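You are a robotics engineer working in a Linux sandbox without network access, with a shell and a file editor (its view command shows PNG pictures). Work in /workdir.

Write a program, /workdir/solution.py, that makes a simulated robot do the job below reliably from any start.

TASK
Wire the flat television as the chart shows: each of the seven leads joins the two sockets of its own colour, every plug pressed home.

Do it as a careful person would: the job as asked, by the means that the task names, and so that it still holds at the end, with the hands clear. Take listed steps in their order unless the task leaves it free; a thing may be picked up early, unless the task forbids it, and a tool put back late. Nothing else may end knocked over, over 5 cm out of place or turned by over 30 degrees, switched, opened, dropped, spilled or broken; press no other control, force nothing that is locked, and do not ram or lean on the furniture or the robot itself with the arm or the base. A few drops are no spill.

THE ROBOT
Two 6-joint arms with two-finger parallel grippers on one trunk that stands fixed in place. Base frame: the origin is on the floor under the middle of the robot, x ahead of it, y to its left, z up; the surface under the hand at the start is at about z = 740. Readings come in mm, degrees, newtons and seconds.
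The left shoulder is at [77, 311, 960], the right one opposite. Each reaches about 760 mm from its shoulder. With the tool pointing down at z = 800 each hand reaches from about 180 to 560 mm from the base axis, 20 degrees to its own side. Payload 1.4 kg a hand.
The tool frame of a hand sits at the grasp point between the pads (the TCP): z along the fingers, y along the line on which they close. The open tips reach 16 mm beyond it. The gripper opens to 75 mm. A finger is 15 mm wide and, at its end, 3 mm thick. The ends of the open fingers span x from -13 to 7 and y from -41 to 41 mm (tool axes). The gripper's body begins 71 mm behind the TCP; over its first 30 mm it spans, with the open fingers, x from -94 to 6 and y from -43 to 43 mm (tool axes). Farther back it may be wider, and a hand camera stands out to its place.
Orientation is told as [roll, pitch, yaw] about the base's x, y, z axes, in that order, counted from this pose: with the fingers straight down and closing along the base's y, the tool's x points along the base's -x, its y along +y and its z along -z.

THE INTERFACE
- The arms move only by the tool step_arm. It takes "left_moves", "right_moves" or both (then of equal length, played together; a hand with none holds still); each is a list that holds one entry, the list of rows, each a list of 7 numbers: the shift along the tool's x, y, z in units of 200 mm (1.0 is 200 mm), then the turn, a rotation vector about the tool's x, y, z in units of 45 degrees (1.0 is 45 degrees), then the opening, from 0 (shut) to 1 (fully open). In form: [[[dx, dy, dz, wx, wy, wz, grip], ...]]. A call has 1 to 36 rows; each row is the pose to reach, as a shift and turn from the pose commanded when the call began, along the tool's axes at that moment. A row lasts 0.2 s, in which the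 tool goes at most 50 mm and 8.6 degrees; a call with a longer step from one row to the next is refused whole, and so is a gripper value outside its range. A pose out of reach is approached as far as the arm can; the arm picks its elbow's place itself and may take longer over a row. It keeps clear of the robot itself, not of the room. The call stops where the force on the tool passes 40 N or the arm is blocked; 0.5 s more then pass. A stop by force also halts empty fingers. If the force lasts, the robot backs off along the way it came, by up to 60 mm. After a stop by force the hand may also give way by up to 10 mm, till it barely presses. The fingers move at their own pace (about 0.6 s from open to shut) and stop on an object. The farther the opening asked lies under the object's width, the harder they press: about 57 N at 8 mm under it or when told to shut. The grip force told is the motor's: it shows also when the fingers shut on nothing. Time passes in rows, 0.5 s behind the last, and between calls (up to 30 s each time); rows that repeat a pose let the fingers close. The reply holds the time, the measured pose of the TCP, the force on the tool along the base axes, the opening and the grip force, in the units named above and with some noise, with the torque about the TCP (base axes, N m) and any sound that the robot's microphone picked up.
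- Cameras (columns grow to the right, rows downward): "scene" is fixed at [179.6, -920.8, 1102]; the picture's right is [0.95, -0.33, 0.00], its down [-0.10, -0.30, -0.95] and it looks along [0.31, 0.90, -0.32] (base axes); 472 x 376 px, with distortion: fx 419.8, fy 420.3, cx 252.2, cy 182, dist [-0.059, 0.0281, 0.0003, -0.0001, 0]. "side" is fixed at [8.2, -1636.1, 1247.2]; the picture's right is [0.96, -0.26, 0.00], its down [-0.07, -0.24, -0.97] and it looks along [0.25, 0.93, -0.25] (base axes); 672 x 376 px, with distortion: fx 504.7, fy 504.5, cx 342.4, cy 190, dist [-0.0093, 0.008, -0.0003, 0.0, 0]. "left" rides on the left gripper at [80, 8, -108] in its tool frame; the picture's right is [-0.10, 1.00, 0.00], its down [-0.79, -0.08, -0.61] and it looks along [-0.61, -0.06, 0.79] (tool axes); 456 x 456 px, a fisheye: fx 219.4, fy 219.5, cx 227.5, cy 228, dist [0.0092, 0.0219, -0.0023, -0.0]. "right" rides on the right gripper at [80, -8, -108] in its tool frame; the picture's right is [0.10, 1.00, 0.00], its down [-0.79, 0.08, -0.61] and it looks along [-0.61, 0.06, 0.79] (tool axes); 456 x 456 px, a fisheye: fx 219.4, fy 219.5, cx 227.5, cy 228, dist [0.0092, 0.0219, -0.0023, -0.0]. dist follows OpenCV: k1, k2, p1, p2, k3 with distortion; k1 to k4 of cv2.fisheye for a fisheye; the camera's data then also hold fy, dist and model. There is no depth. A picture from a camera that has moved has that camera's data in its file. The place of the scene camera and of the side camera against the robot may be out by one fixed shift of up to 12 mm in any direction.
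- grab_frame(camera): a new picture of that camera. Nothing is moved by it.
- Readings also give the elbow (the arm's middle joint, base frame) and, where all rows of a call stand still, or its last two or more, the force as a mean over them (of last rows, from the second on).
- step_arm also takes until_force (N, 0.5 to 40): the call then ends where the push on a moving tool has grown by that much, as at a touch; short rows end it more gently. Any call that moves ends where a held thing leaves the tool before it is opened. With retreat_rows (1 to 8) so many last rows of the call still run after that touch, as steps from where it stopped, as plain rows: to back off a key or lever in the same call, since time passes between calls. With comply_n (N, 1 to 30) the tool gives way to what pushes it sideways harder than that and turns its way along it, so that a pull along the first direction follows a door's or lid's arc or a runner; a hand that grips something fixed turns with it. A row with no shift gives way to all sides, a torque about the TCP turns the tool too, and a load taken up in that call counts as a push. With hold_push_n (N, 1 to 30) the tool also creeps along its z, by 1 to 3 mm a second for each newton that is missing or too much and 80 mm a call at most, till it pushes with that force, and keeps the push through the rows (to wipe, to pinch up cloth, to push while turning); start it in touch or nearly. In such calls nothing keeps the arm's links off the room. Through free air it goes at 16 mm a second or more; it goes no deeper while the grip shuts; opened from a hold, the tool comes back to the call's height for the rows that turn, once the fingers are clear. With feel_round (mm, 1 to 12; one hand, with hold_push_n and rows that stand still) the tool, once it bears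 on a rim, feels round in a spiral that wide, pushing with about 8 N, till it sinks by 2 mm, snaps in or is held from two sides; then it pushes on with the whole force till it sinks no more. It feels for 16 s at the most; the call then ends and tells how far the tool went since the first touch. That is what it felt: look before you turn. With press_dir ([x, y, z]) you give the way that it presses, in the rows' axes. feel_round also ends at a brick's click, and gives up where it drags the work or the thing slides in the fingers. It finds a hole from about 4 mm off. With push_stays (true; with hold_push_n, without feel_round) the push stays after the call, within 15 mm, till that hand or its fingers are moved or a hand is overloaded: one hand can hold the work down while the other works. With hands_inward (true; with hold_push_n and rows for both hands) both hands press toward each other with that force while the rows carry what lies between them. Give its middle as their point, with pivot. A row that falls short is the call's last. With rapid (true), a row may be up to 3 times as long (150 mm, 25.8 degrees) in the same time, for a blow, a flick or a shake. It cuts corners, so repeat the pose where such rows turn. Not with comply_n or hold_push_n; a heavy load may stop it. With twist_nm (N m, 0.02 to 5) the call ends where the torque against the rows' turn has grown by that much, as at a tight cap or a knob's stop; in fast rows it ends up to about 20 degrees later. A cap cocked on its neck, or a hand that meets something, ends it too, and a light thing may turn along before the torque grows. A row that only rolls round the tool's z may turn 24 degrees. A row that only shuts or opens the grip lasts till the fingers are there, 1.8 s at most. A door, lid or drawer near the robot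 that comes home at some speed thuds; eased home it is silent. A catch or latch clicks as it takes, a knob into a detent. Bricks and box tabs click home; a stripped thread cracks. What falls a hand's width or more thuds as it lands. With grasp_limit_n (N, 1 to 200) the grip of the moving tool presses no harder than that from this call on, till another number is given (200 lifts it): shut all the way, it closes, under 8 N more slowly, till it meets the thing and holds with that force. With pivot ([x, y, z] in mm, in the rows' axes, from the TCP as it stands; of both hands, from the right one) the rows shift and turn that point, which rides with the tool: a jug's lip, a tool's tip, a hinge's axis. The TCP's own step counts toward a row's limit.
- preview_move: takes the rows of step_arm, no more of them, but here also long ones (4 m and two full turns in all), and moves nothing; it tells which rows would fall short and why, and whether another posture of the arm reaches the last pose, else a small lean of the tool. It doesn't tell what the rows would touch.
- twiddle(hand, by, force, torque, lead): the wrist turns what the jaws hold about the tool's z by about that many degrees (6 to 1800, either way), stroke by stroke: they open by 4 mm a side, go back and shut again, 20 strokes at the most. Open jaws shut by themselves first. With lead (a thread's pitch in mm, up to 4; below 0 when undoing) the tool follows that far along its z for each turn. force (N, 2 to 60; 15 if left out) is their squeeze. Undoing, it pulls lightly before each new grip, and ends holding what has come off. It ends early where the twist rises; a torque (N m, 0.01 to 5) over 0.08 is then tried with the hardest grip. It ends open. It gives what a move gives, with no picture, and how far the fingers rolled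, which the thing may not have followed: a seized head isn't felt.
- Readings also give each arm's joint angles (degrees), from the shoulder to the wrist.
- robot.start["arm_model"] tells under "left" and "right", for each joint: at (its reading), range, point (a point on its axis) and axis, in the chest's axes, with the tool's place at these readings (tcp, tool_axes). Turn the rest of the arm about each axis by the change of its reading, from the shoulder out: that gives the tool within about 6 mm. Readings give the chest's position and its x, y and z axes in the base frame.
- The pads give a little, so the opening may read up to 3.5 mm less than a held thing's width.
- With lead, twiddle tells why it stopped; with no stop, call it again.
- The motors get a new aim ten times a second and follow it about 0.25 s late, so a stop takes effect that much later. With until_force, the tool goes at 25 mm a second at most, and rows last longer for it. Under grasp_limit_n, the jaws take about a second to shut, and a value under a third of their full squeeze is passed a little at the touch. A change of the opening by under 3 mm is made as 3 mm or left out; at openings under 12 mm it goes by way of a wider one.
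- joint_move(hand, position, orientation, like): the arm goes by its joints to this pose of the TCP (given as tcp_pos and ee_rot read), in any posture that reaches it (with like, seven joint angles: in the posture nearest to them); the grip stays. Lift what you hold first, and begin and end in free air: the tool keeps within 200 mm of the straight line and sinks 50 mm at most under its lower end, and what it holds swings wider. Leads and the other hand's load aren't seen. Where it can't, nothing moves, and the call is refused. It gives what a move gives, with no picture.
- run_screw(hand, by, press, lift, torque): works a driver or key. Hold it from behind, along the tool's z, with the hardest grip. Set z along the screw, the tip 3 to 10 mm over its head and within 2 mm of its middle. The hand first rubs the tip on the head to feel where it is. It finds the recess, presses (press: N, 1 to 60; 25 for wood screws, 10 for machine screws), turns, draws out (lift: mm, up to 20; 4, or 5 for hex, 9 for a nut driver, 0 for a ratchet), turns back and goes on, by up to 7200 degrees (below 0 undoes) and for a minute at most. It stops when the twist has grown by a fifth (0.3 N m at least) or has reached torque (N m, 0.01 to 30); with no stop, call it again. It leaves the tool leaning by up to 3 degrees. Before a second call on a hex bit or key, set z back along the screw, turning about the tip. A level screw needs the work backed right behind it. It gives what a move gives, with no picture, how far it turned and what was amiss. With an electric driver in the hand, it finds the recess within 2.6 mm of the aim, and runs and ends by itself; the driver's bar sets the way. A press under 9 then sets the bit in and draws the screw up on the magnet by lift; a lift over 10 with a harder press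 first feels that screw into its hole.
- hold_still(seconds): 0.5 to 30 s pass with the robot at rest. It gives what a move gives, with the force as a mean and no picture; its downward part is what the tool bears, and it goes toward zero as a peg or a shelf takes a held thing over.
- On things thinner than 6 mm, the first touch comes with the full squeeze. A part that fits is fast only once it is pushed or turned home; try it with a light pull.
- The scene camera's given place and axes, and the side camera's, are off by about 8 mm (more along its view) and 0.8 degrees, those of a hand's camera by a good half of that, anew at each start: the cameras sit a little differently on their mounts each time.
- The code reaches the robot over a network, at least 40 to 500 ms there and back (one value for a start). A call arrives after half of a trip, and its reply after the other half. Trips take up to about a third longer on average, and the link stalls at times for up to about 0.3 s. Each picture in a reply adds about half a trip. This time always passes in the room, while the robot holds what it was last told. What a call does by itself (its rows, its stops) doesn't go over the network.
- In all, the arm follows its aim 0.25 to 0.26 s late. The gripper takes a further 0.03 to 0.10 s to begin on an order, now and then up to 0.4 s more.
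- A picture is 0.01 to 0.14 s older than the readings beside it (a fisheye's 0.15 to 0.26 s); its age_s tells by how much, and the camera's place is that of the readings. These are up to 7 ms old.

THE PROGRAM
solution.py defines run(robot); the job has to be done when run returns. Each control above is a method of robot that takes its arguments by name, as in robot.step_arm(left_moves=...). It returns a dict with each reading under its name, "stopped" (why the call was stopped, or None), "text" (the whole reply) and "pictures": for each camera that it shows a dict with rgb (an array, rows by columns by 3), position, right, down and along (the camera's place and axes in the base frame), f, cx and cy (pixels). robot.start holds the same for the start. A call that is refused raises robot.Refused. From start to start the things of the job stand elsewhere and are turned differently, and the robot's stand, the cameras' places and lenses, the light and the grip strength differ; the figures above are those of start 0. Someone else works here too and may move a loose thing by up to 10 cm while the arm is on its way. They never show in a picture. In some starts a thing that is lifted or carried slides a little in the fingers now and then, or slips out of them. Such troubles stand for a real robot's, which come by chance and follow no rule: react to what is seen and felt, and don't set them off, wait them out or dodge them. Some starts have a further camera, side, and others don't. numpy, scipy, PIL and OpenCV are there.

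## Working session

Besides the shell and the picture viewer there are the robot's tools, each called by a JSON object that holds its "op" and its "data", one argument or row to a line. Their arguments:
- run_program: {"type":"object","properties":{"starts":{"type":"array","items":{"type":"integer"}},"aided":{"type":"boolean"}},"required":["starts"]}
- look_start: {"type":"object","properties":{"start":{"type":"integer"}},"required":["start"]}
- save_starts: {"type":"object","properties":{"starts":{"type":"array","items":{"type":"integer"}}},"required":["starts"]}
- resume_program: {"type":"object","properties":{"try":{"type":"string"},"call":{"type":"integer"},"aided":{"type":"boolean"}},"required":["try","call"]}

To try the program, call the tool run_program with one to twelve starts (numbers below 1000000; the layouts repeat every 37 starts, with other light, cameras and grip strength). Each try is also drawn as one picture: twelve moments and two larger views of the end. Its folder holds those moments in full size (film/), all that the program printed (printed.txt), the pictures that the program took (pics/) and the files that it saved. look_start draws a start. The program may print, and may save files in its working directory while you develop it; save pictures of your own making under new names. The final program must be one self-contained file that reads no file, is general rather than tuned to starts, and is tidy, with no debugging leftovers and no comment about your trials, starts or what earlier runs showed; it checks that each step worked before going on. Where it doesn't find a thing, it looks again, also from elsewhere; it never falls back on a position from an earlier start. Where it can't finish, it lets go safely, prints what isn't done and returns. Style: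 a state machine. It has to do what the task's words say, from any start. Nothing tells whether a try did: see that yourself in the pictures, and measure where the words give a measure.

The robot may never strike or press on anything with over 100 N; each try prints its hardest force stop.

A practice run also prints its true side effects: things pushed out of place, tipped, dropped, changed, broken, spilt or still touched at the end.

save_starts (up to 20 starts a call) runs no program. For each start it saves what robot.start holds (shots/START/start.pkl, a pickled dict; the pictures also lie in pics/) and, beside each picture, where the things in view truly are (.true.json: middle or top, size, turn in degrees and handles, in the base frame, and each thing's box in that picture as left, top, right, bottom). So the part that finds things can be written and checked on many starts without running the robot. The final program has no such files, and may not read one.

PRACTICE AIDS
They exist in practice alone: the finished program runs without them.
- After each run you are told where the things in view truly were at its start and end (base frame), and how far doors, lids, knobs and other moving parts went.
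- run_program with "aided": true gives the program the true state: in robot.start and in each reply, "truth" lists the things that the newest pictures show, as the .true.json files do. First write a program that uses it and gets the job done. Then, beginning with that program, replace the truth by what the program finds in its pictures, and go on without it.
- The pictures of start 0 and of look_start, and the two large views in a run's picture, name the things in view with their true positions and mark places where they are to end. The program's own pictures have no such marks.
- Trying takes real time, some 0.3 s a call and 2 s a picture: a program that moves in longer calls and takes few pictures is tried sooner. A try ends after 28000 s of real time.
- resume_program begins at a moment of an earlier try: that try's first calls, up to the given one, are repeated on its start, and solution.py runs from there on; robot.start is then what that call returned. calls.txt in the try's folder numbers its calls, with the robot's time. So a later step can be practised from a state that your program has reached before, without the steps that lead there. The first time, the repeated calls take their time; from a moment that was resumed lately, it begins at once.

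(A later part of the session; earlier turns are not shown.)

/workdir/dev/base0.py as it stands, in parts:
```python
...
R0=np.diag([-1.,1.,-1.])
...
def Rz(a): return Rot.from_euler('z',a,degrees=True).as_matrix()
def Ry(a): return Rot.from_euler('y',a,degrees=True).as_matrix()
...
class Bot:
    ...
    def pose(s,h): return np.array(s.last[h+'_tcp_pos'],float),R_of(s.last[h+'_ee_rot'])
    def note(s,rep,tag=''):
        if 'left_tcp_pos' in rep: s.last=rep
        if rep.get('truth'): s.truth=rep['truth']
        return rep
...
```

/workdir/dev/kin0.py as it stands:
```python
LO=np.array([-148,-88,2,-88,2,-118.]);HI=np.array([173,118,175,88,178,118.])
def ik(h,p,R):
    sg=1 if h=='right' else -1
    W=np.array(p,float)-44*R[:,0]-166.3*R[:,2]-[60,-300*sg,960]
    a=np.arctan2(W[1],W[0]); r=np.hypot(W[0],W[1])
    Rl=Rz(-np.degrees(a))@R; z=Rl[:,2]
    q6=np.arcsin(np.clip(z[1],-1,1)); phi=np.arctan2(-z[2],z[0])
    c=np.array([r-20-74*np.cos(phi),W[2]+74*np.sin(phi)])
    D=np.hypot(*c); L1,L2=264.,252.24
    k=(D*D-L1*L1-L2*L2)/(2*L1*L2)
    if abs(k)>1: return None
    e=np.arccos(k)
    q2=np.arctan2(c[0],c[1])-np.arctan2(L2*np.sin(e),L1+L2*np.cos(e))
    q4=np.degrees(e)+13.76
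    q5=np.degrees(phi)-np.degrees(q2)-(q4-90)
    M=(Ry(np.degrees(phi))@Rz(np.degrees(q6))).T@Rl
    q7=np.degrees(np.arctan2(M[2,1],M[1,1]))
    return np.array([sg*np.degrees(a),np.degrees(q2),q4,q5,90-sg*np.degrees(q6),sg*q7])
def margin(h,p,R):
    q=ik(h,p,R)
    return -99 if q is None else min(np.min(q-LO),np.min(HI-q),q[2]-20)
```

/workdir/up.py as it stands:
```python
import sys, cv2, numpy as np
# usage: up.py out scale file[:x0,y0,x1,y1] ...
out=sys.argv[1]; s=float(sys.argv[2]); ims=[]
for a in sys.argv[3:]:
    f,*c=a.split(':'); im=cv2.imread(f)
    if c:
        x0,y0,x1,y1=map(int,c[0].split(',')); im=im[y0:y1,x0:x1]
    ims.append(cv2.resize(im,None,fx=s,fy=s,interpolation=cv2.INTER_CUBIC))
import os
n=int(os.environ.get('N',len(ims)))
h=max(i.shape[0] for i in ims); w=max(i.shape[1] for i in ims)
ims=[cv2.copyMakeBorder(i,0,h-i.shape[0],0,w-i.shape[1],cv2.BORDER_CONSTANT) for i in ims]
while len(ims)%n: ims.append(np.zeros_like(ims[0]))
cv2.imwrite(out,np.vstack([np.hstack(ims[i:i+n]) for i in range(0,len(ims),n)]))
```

View /workdir/v/a.png

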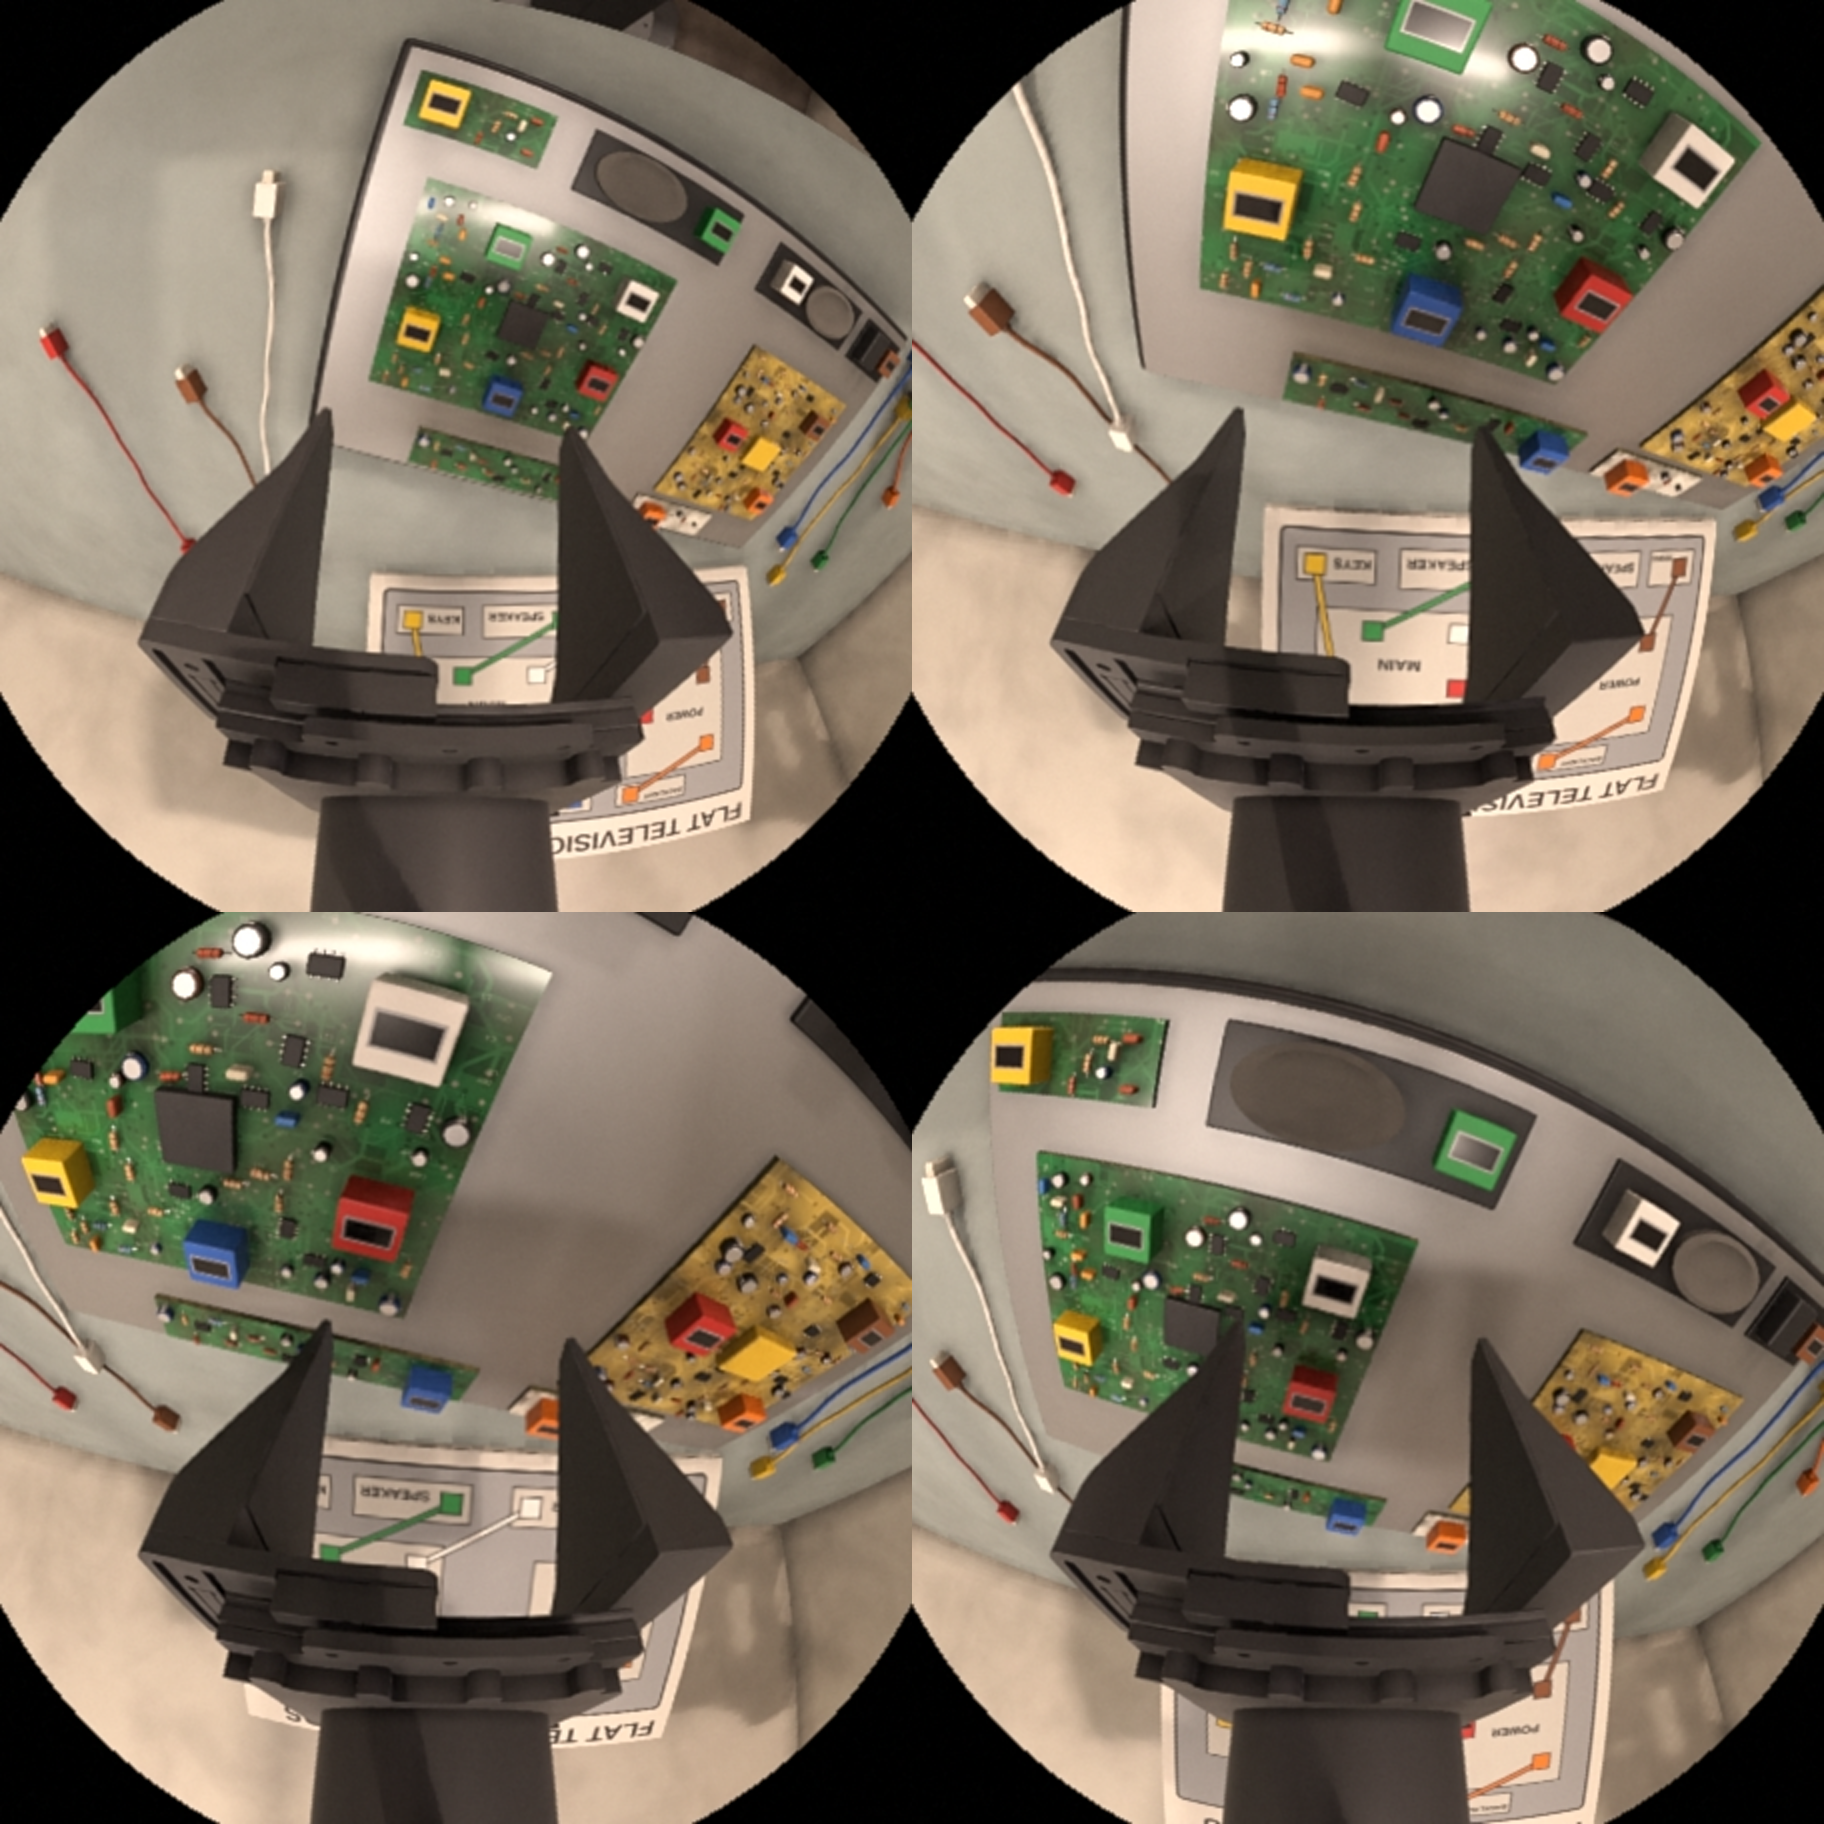

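View /workdir/v/b.png

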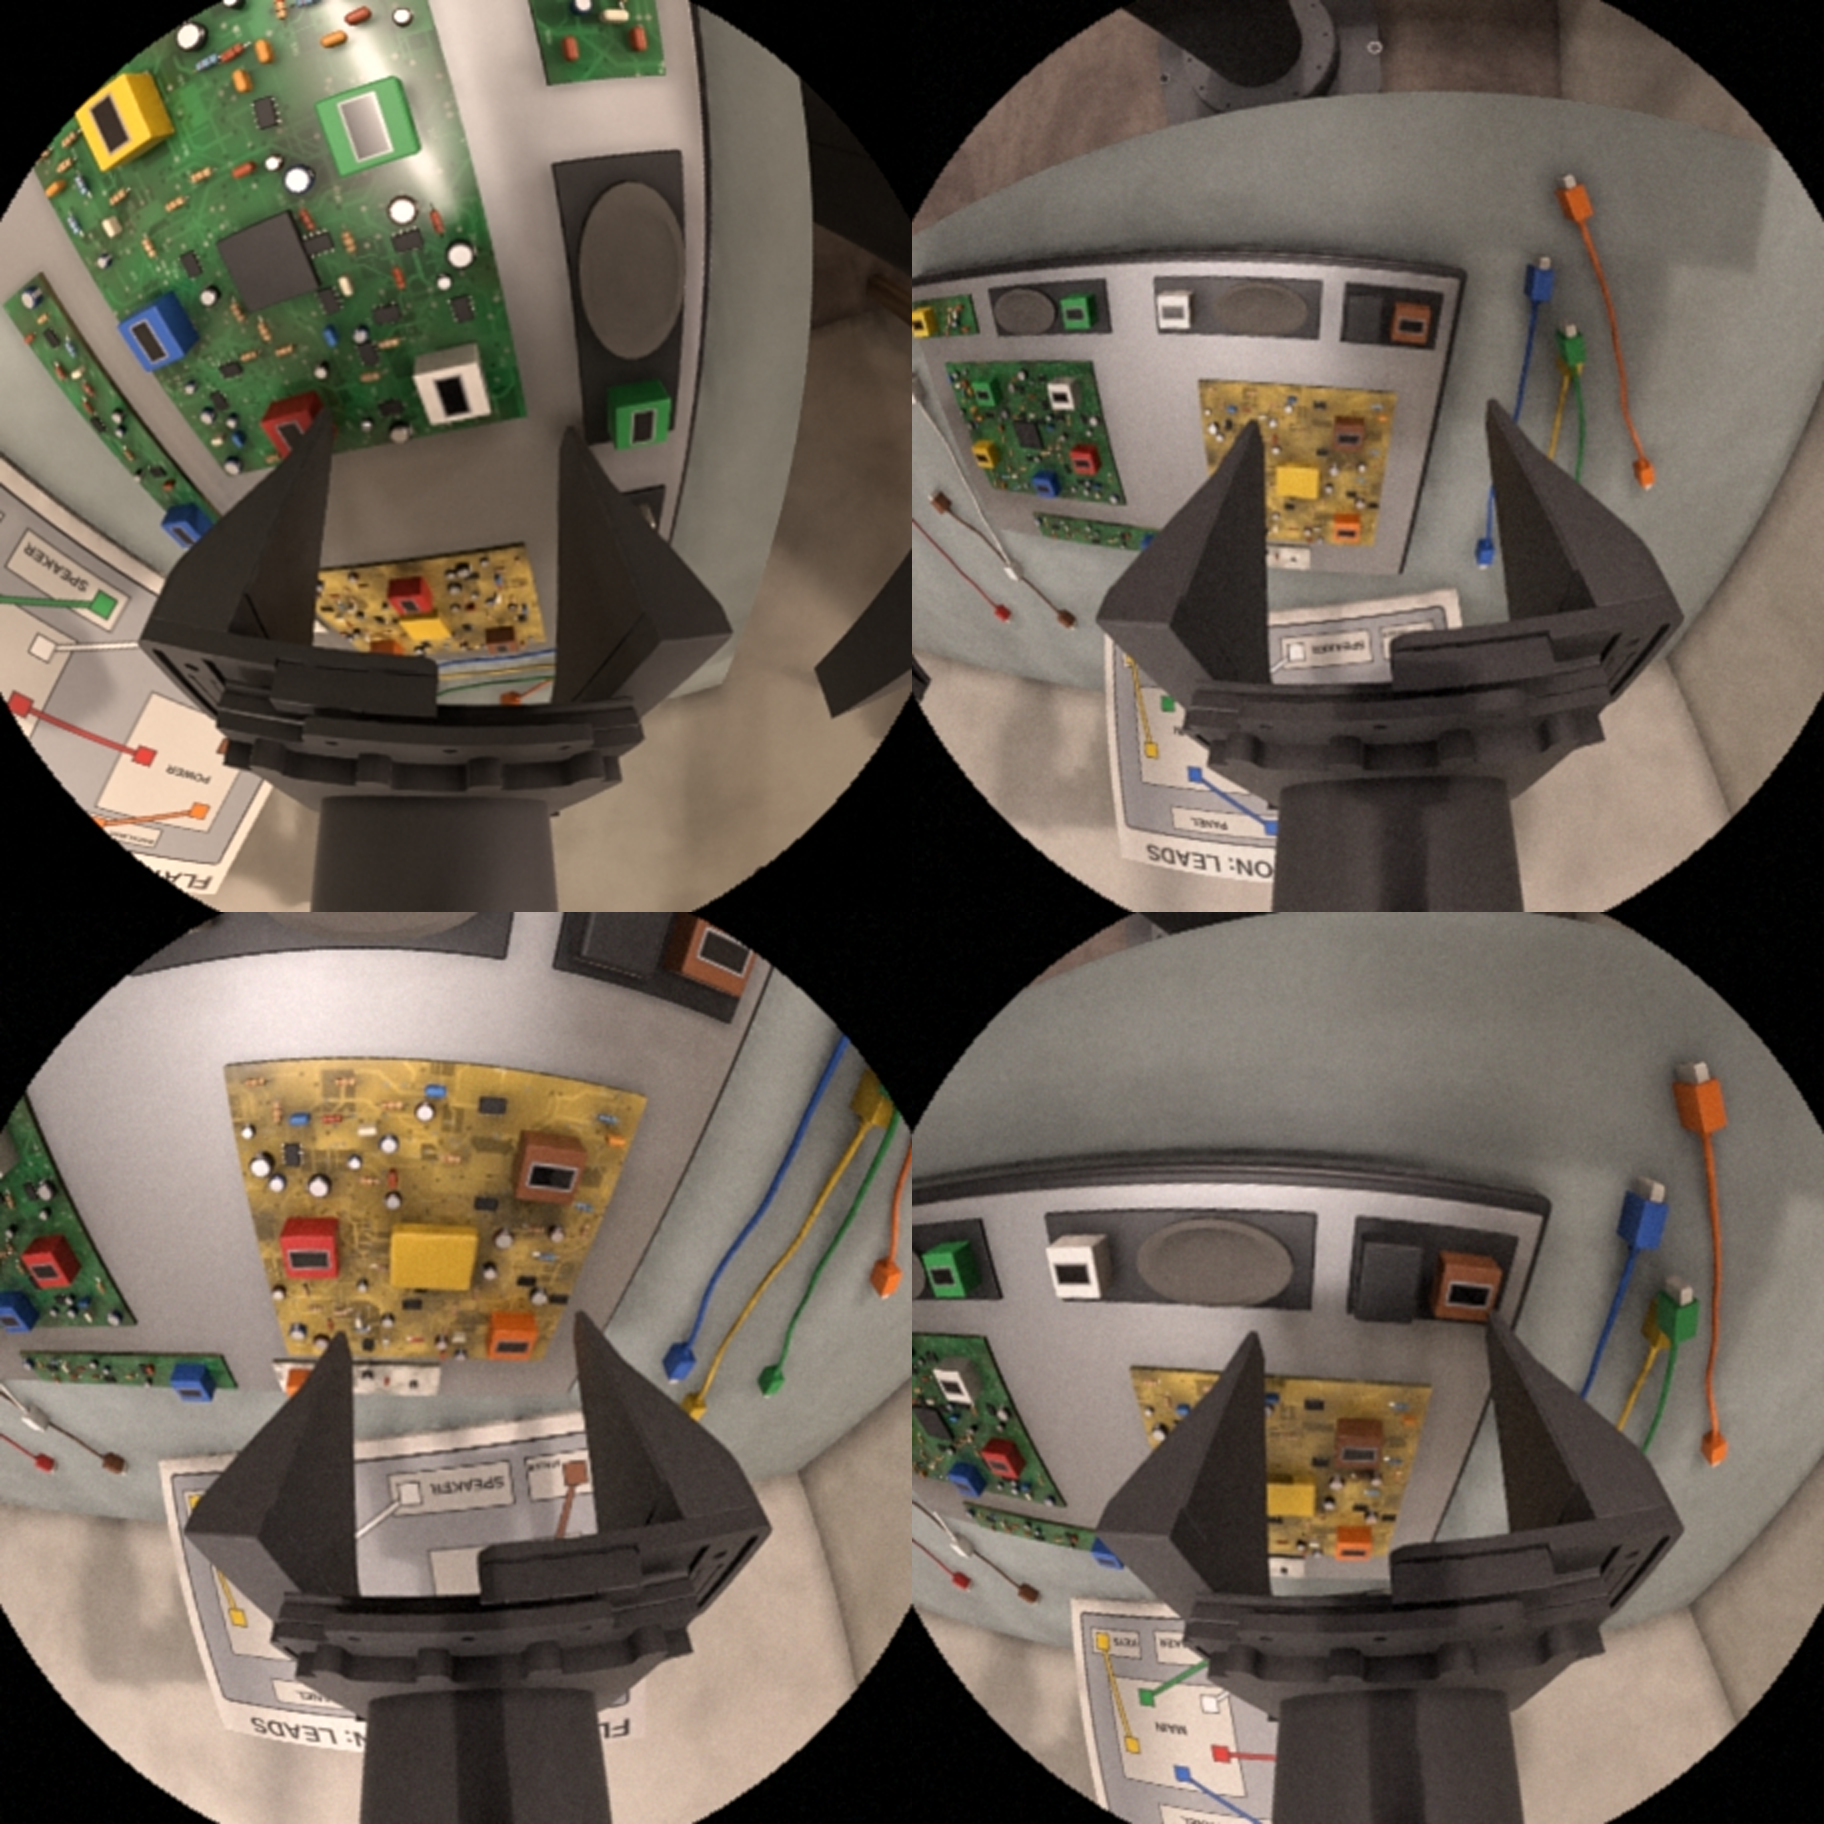

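View /workdir/v/c.png

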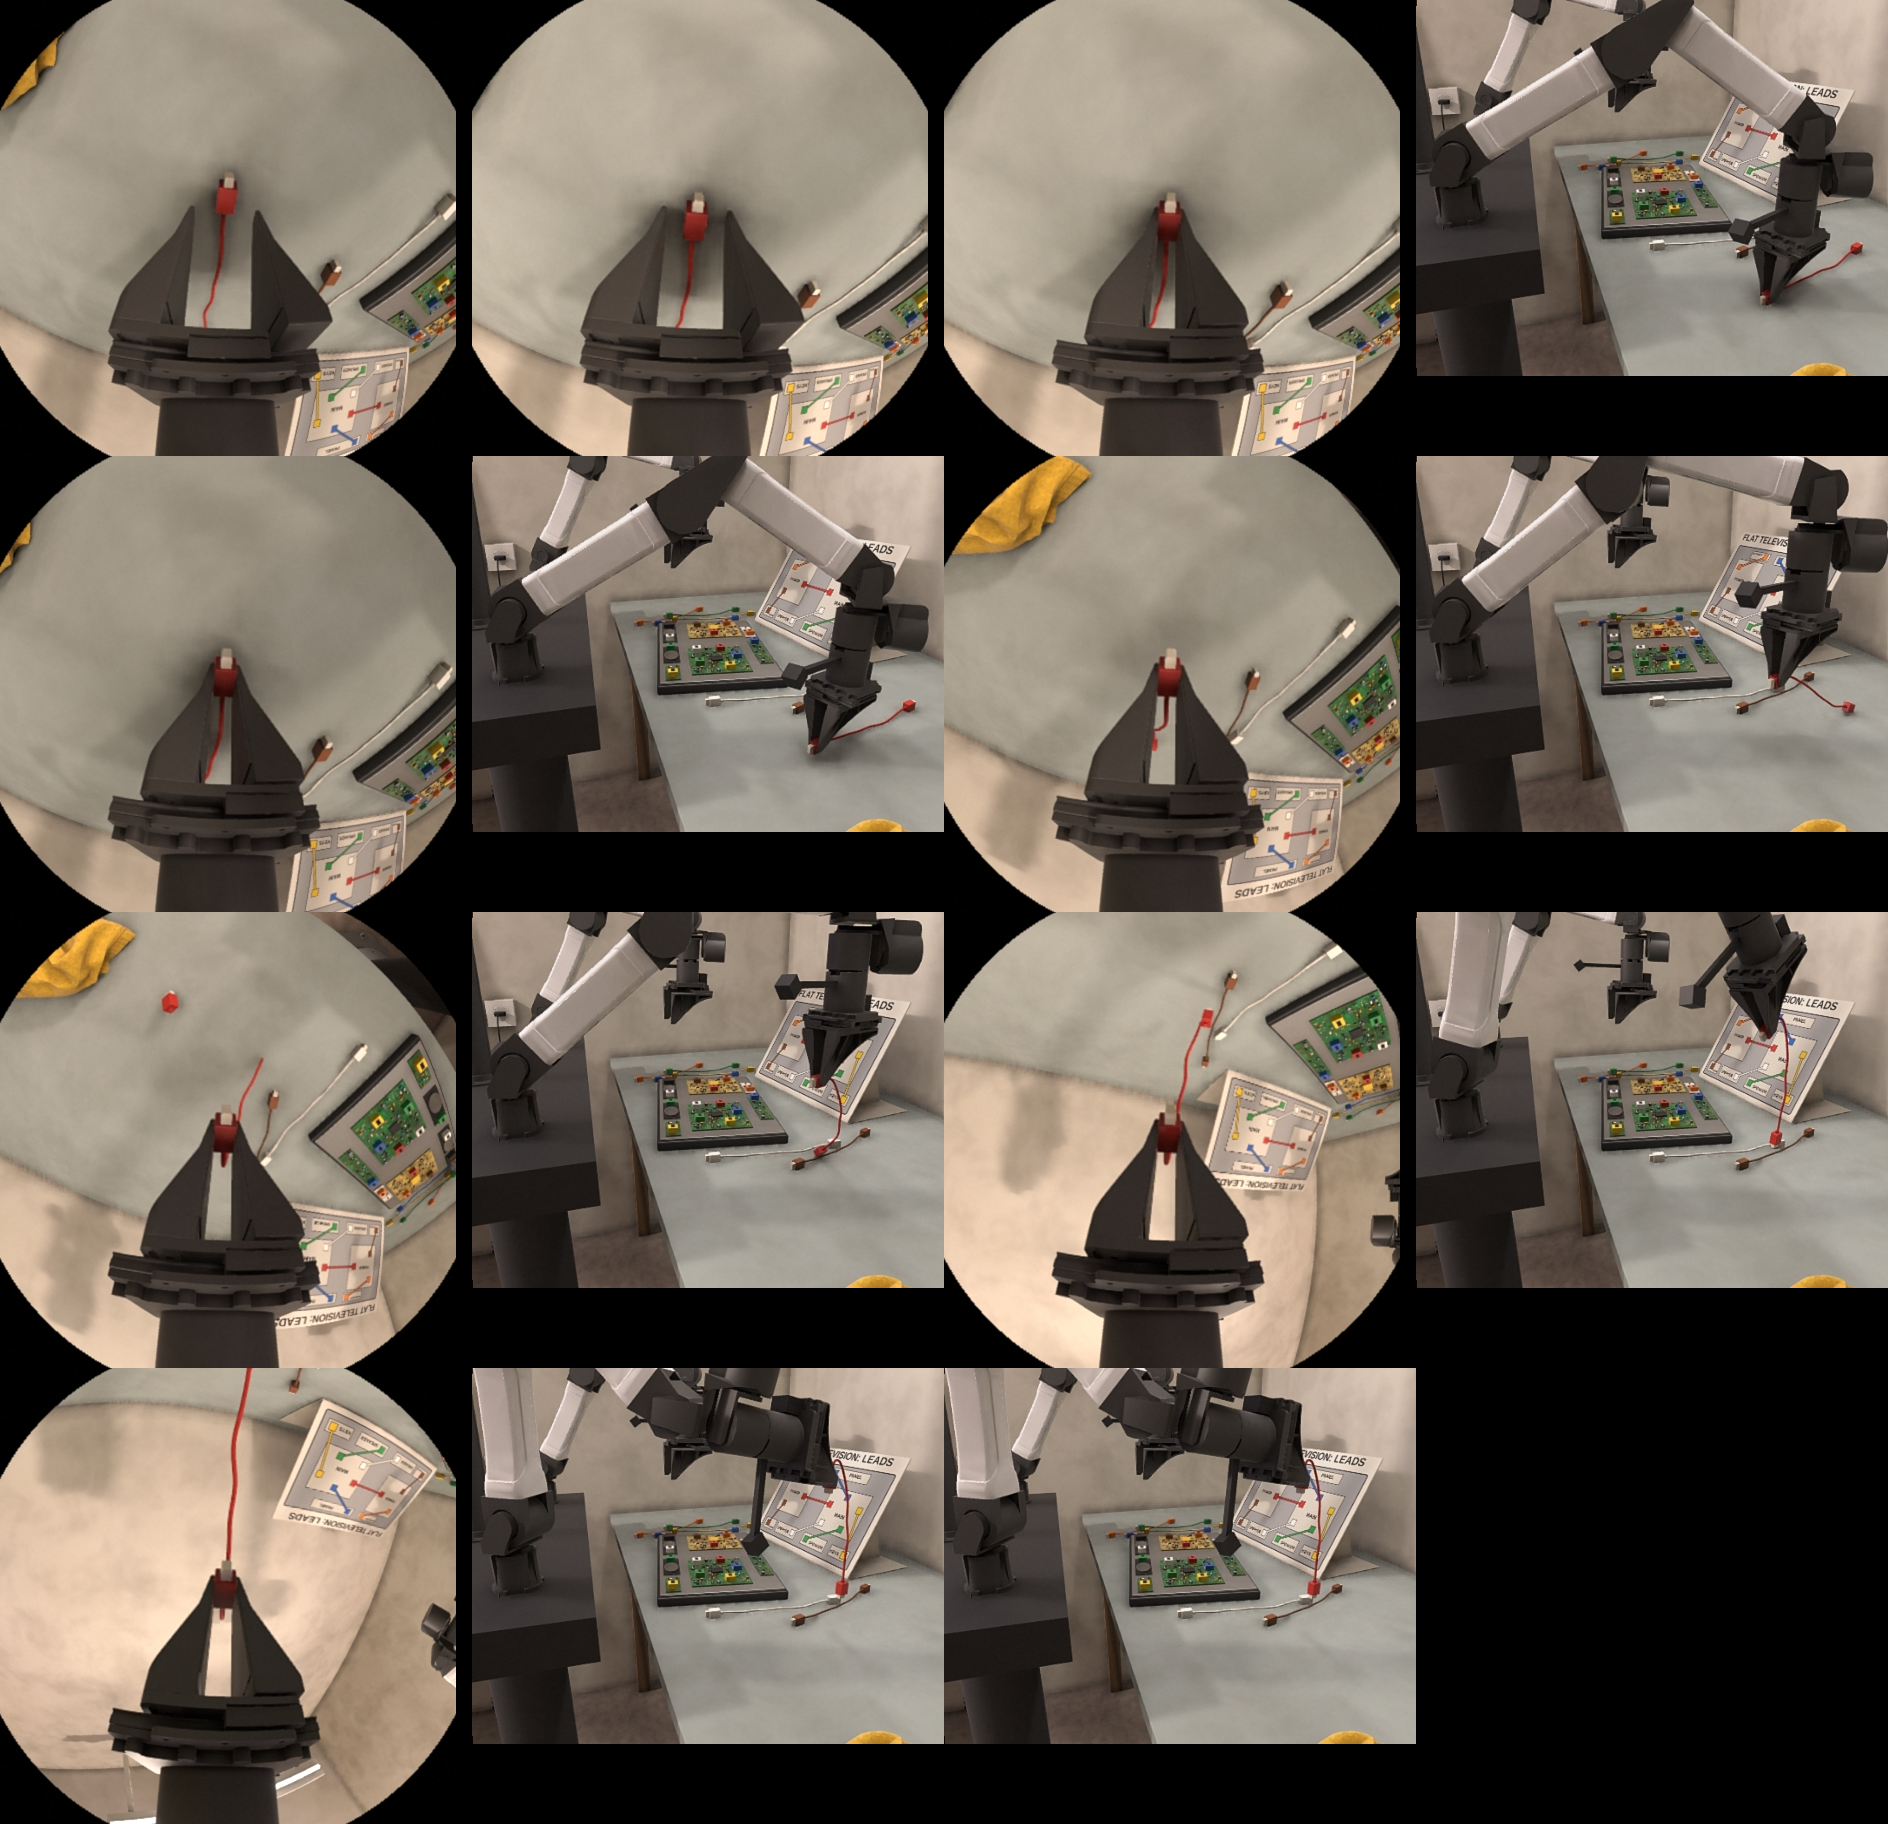

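```bash
cd /workdir; P=runs/003_start0/pics; N=3 python3 up.py v/a.png 7 $P/007_right.png:165,20,250,105 $P/007_right.png:150,115,235,200 $P/012_right.png:145,25,230,110 $P/012_right.png:185,155,270,240 $P/043_right.png:190,170,275,255 $P/030_right.png:185,175,270,260; cut -c1-250 runs/003_start0/printed.txt | head -14
```

```text
move(1.5s) want [ 420 -150  900] [0. 0. 0.] t 3.1 right [419.0, -146.2, 902.8] [0.7, -0.6, 0.7] F [-6.8, -1.9, -0.7] T [0.0, -0.04, 0.05] gap 75.0 0.1 q [20.8, 36.6, 0.0, 73.6, 69.0, 89.6, 20.1] stop None []
move(1.0s) want [ 480 -120  820] [  0. -20.   0.] t 5.3 right [483.3, -125.3, 826.7] [0.0, -19.5, -0.5] F [0.2, -0.3, 1.4] T [0.0, 0.1, 0.05] gap 75.0 0.0 q [23.1, 39.7, 0.0, 86.2, 36.1, 97.7, 22.4] stop None []
move(0.9s) want [480 -30 810] [  0. -20.   0.] t 7.4 right [477.2, -26.4, 804.5] [0.3, -20.1, 0.7] F [-6.5, -5.3, 0.3] T [0.05, -0.02, 0.09] gap 75.0 0.2 q [34.2, 50.7, 0.0, 71.8, 40.3, 100.7, 31.8] stop None []
move(0.9s) want [400 -30 810] [0. 0. 0.] t 9.5 right [401.3, -34.8, 809.9] [-1.0, -1.2, -0.6] F [-6.7, -4.7, -0.1] T [-0.02, -0.07, 0.05] gap 75.0 0.0 q [35.1, 51.0, 0.0, 70.1, 58.5, 91.6, 35.6] stop None []
move(1.6s) want [400 -30 810] [ -0. -10.  60.] t 12.7 right [397.0, -33.8, 794.5] [1.5, -7.3, 57.8] F [5.1, 3.9, -1.7] T [-0.05, 0.03, -0.08] gap 75.0 0.1 q [38.7, 47.0, 0.0, 80.6, 46.0, 86.2, -18.9] stop None []
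move(1.8s) want [ 400 -200  900] [0. 0. 0.] t 16.0 right [403.3, -196.8, 895.7] [1.9, -0.4, 2.5] F [2.3, 0.4, -2.2] T [0.04, -0.07, 0.04] gap 75.0 0.0 q [14.5, 29.8, 0.0, 86.0, 63.4, 88.2, 12.0] stop None []
move(1.8s) want [380 150 900] [0. 0. 0.] t 19.2 left [373.0, 153.4, 900.7] [-0.2, 0.4, -0.4] F [-5.5, 2.4, -1.2] T [-0.01, 0.05, -0.07] gap 75.0 0.1 q [22.2, 27.3, 0.0, 88.8, 64.2, 89.7, 21.8] stop None []
move(1.2s) want [480 100 820] [  0. -20.   0.] t 21.6 left [483.1, 102.9, 821.5] [0.2, -19.2, 0.1] F [-5.4, 3.8, 0.2] T [0.01, 0.07, -0.03] gap 75.0 0.0 q [25.7, 42.4, 0.0, 82.6, 37.7, 98.4, 24.6] stop None []
move(1.1s) want [380 150 810] [0. 0. 0.] t 23.9 left [387.4, 145.6, 797.8] [1.1, -1.1, 0.5] F [6.1, -3.3, -1.8] T [0.05, -0.03, 0.05] gap 75.0 0.0 q [23.1, 38.1, 0.0, 96.4, 44.9, 91.5, 23.6] stop None []
move(1.4s) want [380 150 950] [0. 0. 0.] t 26.4 left [380.5, 151.0, 949.3] [-0.3, 0.4, -0.3] F [-0.9, -0.9, -1.4] T [0.05, -0.07, 0.0] gap 75.0 0.0 q [22.1, 27.7, 0.0, 77.1, 75.5, 89.6, 21.8] stop None []
move(1.5s) want [ 474 -472  820] [ 0.  0. 19.] t 29.2 right [475.9, -470.6, 836.8] [-0.7, -2.3, 17.5] F [-8.1, 3.2, -0.3] T [0.01, -0.03, -0.04] gap 38.0 0.0 q [-19.2, 51.5, 0.0, 62.7, 63.5, 89.2, -36.7] stop None []
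move(0.7s) want [ 474 -472  780] [ 0.  0. 19.] t 30.6 right [475.6, -474.3, 785.9] [0.0, 0.0, 19.3] F [0.9, -0.3, 1.6] T [0.07, 0.03, -0.03] gap 38.0 0.0 q [-19.3, 57.8, 0.0, 63.2, 59.0, 90.1, -38.6] stop None []
move(0.7s) want [ 474 -472  759] [ 0.  0. 19.] t 32.3 right [472.6, -473.2, 759.0] [0.1, 0.2, 19.5] F [0.3, -0.6, 1.5] T [0.08, 0.02, -0.04] gap 38.0 0.0 q [-19.2, 59.7, 0.0, 66.0, 54.6, 90.1, -38.7] stop None []
grip t 33.9 right [473.9, -473.8, 758.1] [-0.2, -0.1, 19.4] F [2.4, -1.1, 2.2] T [0.08, -0.03, 0.03] gap 12.2 56.9 q [-19.2, 59.7, 0.0, 66.1, 54.0, 90.1, -38.6] stop None []
```

View /workdir/v/a.png

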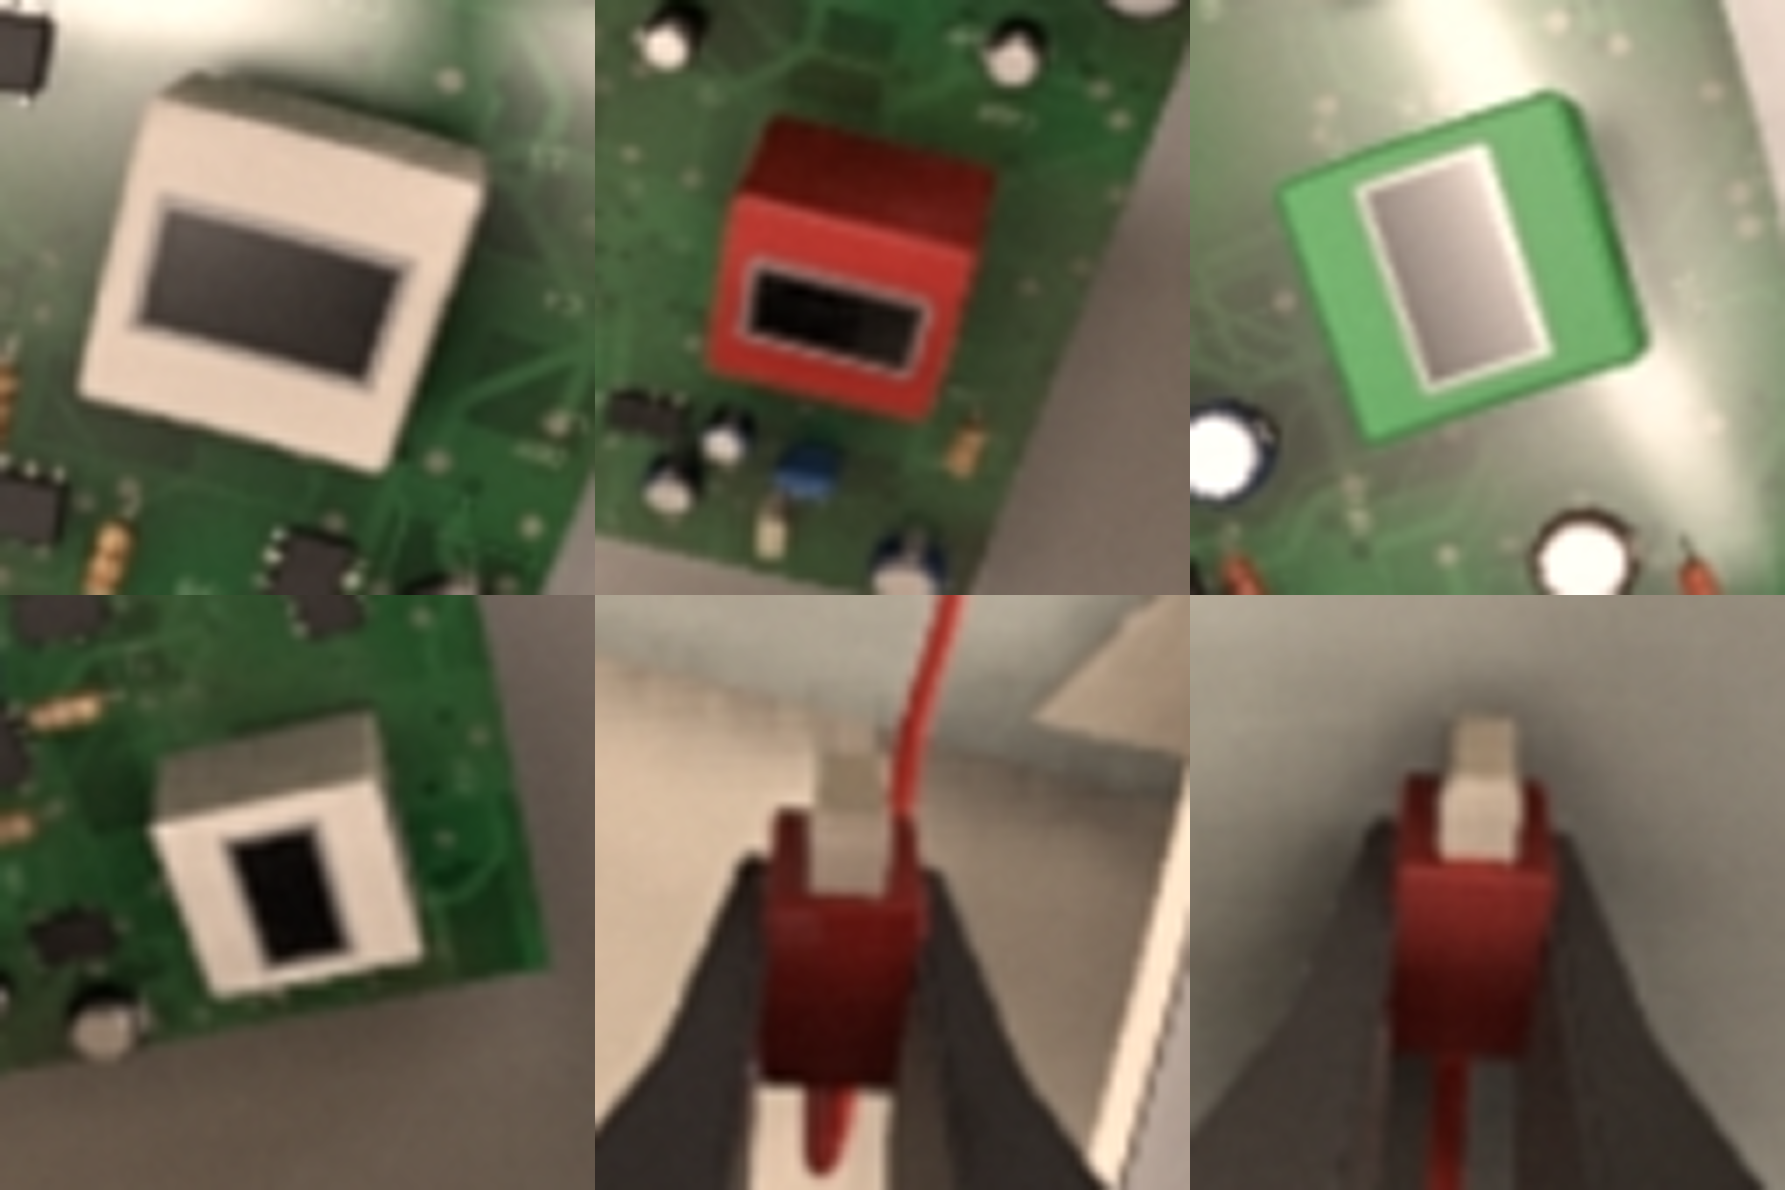

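```bash
cd /workdir; cat > dev/cam0.py <<'E'
import numpy as np, json, cv2
from scipy.spatial.transform import Rotation as Rot
class Cam:
    def __init__(s,d,rgb=None):
        s.p=np.array(d['position'],float); R=np.array([d['right'],d['down'],d['along']],float).T
        u,_,v=np.linalg.svd(R); s.R=u@v
        s.f=np.array([d['f'],d['fy']]); s.c=np.array([d['cx'],d['cy']]); s.k=np.array(d['dist']); s.fish=d['model']=='fisheye'
        s.rgb=d.get('rgb') if rgb is None else rgb
    def pix(s,X):
        X=np.asarray(X,float)
        if s.fish:
            r=np.hypot(X[...,0],X[...,1]); t=np.arctan2(r,X[...,2]); t2=t*t
            td=t*(1+t2*(s.k[0]+t2*(s.k[1]+t2*(s.k[2]+t2*s.k[3]))))
            return X[...,:2]*(td/np.maximum(r,1e-9))[...,None]*s.f+s.c
        x=X[...,:2]/X[...,2:]; r2=(x*x).sum(-1,keepdims=True)
        return x*(1+r2*(s.k[0]+r2*s.k[1]))*s.f+s.c
    def proj(s,P): return s.pix((np.asarray(P,float)-s.p)@s.R)
    def ray(s,uv):
        x=(np.asarray(uv,float)-s.c)/s.f; td=np.maximum(np.linalg.norm(x,axis=-1),1e-9); t=td.copy()
        if s.fish:
            for _ in range(8):
                t2=t*t; t=td/(1+t2*(s.k[0]+t2*(s.k[1]+t2*(s.k[2]+t2*s.k[3]))))
            d=np.concatenate([x*(np.sin(t)/td)[...,None],np.cos(t)[...,None]],-1)
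        else:
            for _ in range(8): t=td/(1+t*t*(s.k[0]+t*t*s.k[1]))
            d=np.concatenate([x*(t/td)[...,None],np.ones_like(t)[...,None]],-1); d/=np.linalg.norm(d,axis=-1,keepdims=True)
        return d@s.R.T
    def onz(s,uv,z):
        d=s.ray(uv); return s.p+d*((z-s.p[2])/d[...,2])[...,None]
    def moved(s,x):
        import copy
        c=copy.copy(s); c.p=s.p+x[:3]; c.R=Rot.from_rotvec(x[3:6]).as_matrix()@s.R; return c
def load(f):
    f=f.replace('.png','')
    return Cam(json.load(open(f+'.json')),cv2.imread(f+'.png')[:,:,::-1].copy())
E
cat > dev/ba.py <<'E'
from cam0 import *
from scipy.optimize import least_squares
np.set_printoptions(precision=1,suppress=True,linewidth=160)
P='runs/003_start0/pics/'
L={'002_right':((0,0),dict(yK=(444,103),gM=(509,245),gS=(721,230),wS=(795,284),wM=(637,299),yM=(417,331),bM=(503,399),rM=(599,383),rP=(733,437),nP=(816,426),oP=(759,503),oB=(653,516),nI=(892,363))),
'005_right':((912,0),dict(gM=(1437,20),yM=(1259,205),wM=(1696,167),bM=(1425,321),rM=(1599,303),bP=(1547,458),oB=(1631,483),rP=(1771,402),oP=(1769,476))),
'007_right':((0,912),dict(wM=(407,1038),yM=(47,1182),bM=(210,1266),rM=(367,1232),bP=(428,1399),rP=(707,1336),oP=(747,1418),nP=(872,1337))),
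'009_right':((912,912),dict(yK=(1009,1055),gS=(1474,1151),gM=(1126,1235),wM=(1334,1289),wS=(1650,1232),yM=(1072,1345),rM=(1309,1402),bP=(1346,1522),oB=(1448,1541),nP=(1695,1439))),
'012_right':((0,0),dict(yM=(110,122),gM=(363,126),bM=(149,342),wM=(451,396),gS=(642,426),rP=(408,602))),
'016_left':((912,0),dict(gS=(1075,312),wS=(1173,311),nI=(1412,325),gM=(984,393),wM=(1059,397),yM=(983,456),rM=(1083,462),bM=(1044,488),nP=(1349,438),oP=(1346,534))),
'018_left':((0,912),dict(nI=(724,952),nP=(550,1176),rP=(309,1256),oP=(514,1345),bP=(190,1388),rM=(46,1270))),
'020_left':((912,912),dict(gS=(942,1274),wS=(1071,1274),nI=(1469,1293),nP=(1358,1455),oP=(1353,1549),wM=(949,1388),rM=(1000,1466),bM=(963,1484)))}
names='yK yM gS gM wS wM bM bP rM rP oP oB nP nI'.split()
cams={k:load(P+k) for k in L}
obs=[(k,names.index(n),(np.array(uv)-L[k][0]+.5)/2-.5) for k in L for n,uv in L[k][1].items()]
X0=np.array([np.mean([cams[k].onz(uv,775) for k,j,uv in obs if j==i],0) for i in range(14)])
ks=list(L)
def res(x):
    X=x[:42].reshape(14,3); D=x[42:].reshape(-1,6); cs={k:cams[k].moved(D[i]) for i,k in enumerate(ks)}
    r=[(cs[k].proj(X[j])-uv)/.4 for k,j,uv in obs]
    return np.r_[np.ravel(r),(D/[4,4,4,.05,.05,.05]).ravel()]
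s=least_squares(res,np.r_[X0.ravel(),np.zeros(6*len(ks))],x_scale='jac')
X=s.x[:42].reshape(14,3); print(np.std(s.fun[:2*len(obs)])*.4)
D=s.x[42:].reshape(-1,6); print(D*[1,1,1,57.3,57.3,57.3])
print(dict(zip(names,X)))
c=X.mean(0); u,_,v=np.linalg.svd(X-c); n=v[2]*np.sign(v[2,2]); print(c,n*57.3)
ey=X[13]-X[0]; ey-=n*(ey@n); ey/=np.linalg.norm(ey); ex=np.cross(ey,n)
print(np.degrees(np.arctan2(ex[1],ex[0])))
for nme,x in zip(names,(X-c)@np.array([ex,ey,n]).T): print(nme,x)
E
cd /workdir; PYTHONPATH=dev python3 dev/ba.py
```

```text
Traceback (most recent call last):
  File "/workdir/dev/ba.py", line 1, in <module>
    from cam0 import *
  File "/workdir/dev/cam0.py", line 1, in <module>
    import numpy as np, json, cv2
ModuleNotFoundError: No module named 'cv2'
```

```bash
cd /workdir; echo $PYTHONPATH; python3 dev/ba.py
```

```text
0.41291114525705386
[[-1.7  1.3 -0.4 -1.3 -0.6  2.3]
 [-0.8 -0.3  0.2 -2.3 -0.3  1.6]
 [-1.3 -1.3 -3.  -2.3 -1.5  2. ]
 [-1.3 -1.1 -3.5 -2.  -1.4  2. ]
 [-0.9  0.3 -0.4 -1.7 -1.3  1.7]
 [ 2.8  1.6  0.9  0.3  1.7  1.3]
 [ 1.7  0.1  5.9  0.8  2.5  1.6]
 [ 1.5 -0.7  0.3  0.8  1.   1.1]]
{'yK': array([ 310.1, -167.3,  786.3]), 'yM': array([ 429.2, -165.2,  787.9]), 'gS': array([337.7, -14.4, 785.4]), 'gM': array([ 376. , -125.4,  787.3]), 'wS': array([349.5,  51.5, 785.7]), 'wM': array([390.1, -50.5, 787.6]), 'bM': array([ 464.5, -111.2,  788.4]), 'bP': array([536.2, -33.5, 787.6]), 'rM': array([443.8, -57.2, 787.9]), 'rP': array([464.5,  59.8, 787.1]), 'oP': array([522.7, 130.8, 786.3]), 'oB': array([548.9,  29.1, 787.2]), 'nP': array([442.5, 140. , 785.8]), 'nI': array([371.7, 180.8, 787.1])}
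[427.7  -9.5 787. ] [-0.4  0.3 57.3]
-10.04209732946576
yK [ -88.3 -175.9   -0.6]
yM [  28.7 -153.1    0.1]
gS [-87.7 -20.5  -1. ]
gM [ -30.6 -123.2    0.2]
wS [-87.6  46.4  -0.5]
wM [-29.9 -46.9   0.7]
bM [ 54.  -93.7   0.7]
bP [111.   -4.8  -0.2]
rM [ 24.2 -44.1   0.6]
rP [24.1 74.6  0.2]
oP [ 69.1 154.7  -0.6]
oB [112.7  59.2  -0.4]
nP [-11.4 149.7  -0.6]
nI [-88.3 177.6   1.4]
```

```bash
cd /workdir; cat dev/base0.py dev/kin0.py > solution.py; cat >> solution.py <<'E'
def run(robot):
    b=Bot(robot); h='right'; log=[]
    cmd=list(b.pose(h))
    def go(p,R,hold=0,tag='',step=30):
        d=cmd[1].T@(np.array(p)-cmd[0]); w=Rot.from_matrix(cmd[1].T@R).as_rotvec(degrees=True)
        n=int(max(1,np.ceil(np.linalg.norm(d)/step),np.ceil(np.linalg.norm(w)/7)))
        rows=[[float(x) for x in (*(d*k/n/200),*(w*k/n/45),1)] for k in range(1,n+1)]
        rep=b.note(robot.step_arm(right_moves=[rows+[rows[-1]]*hold]))
        cmd[:]=np.array(p,float),R
        pm,Rm=b.pose(h)
        log.append(dict(tag=tag,pc=cmd[0],Rc=R,pm=pm,Rm=Rm,qc=ik(h,cmd[0],R),qm=ik(h,pm,Rm),q=rep[h+'_joint angles'],F=rep[h+'_force'],t=rep['time_s'],text=rep['text']))
    p0=np.array([400,-80,870.]); R=Rz(80)@Ry(-25)@R0
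    go(p0,R,tag='in')
    go(p0,R,tag='stay'); go(p0,R,hold=5,tag='stay')
    for ax in range(3):
        e=np.eye(3)[ax]
        for k in [3,6,9,12,15,18,21,18,15,12,9,6,3,0,-3,-6,-9,-12,0]:
            go(p0+e*k,R,tag='xyz'[ax]+str(k))
    for k in range(3):
        go([300,-400,950],R0,tag='far'); go([450,-300,850],Rz(-30)@Ry(-30)@R0,tag='far'); go(p0,R,tag='back'); go(p0,R,hold=3,tag='stay')
    pickle.dump(log,open('log.pkl','wb'))
E
```

```text
(no output)
```

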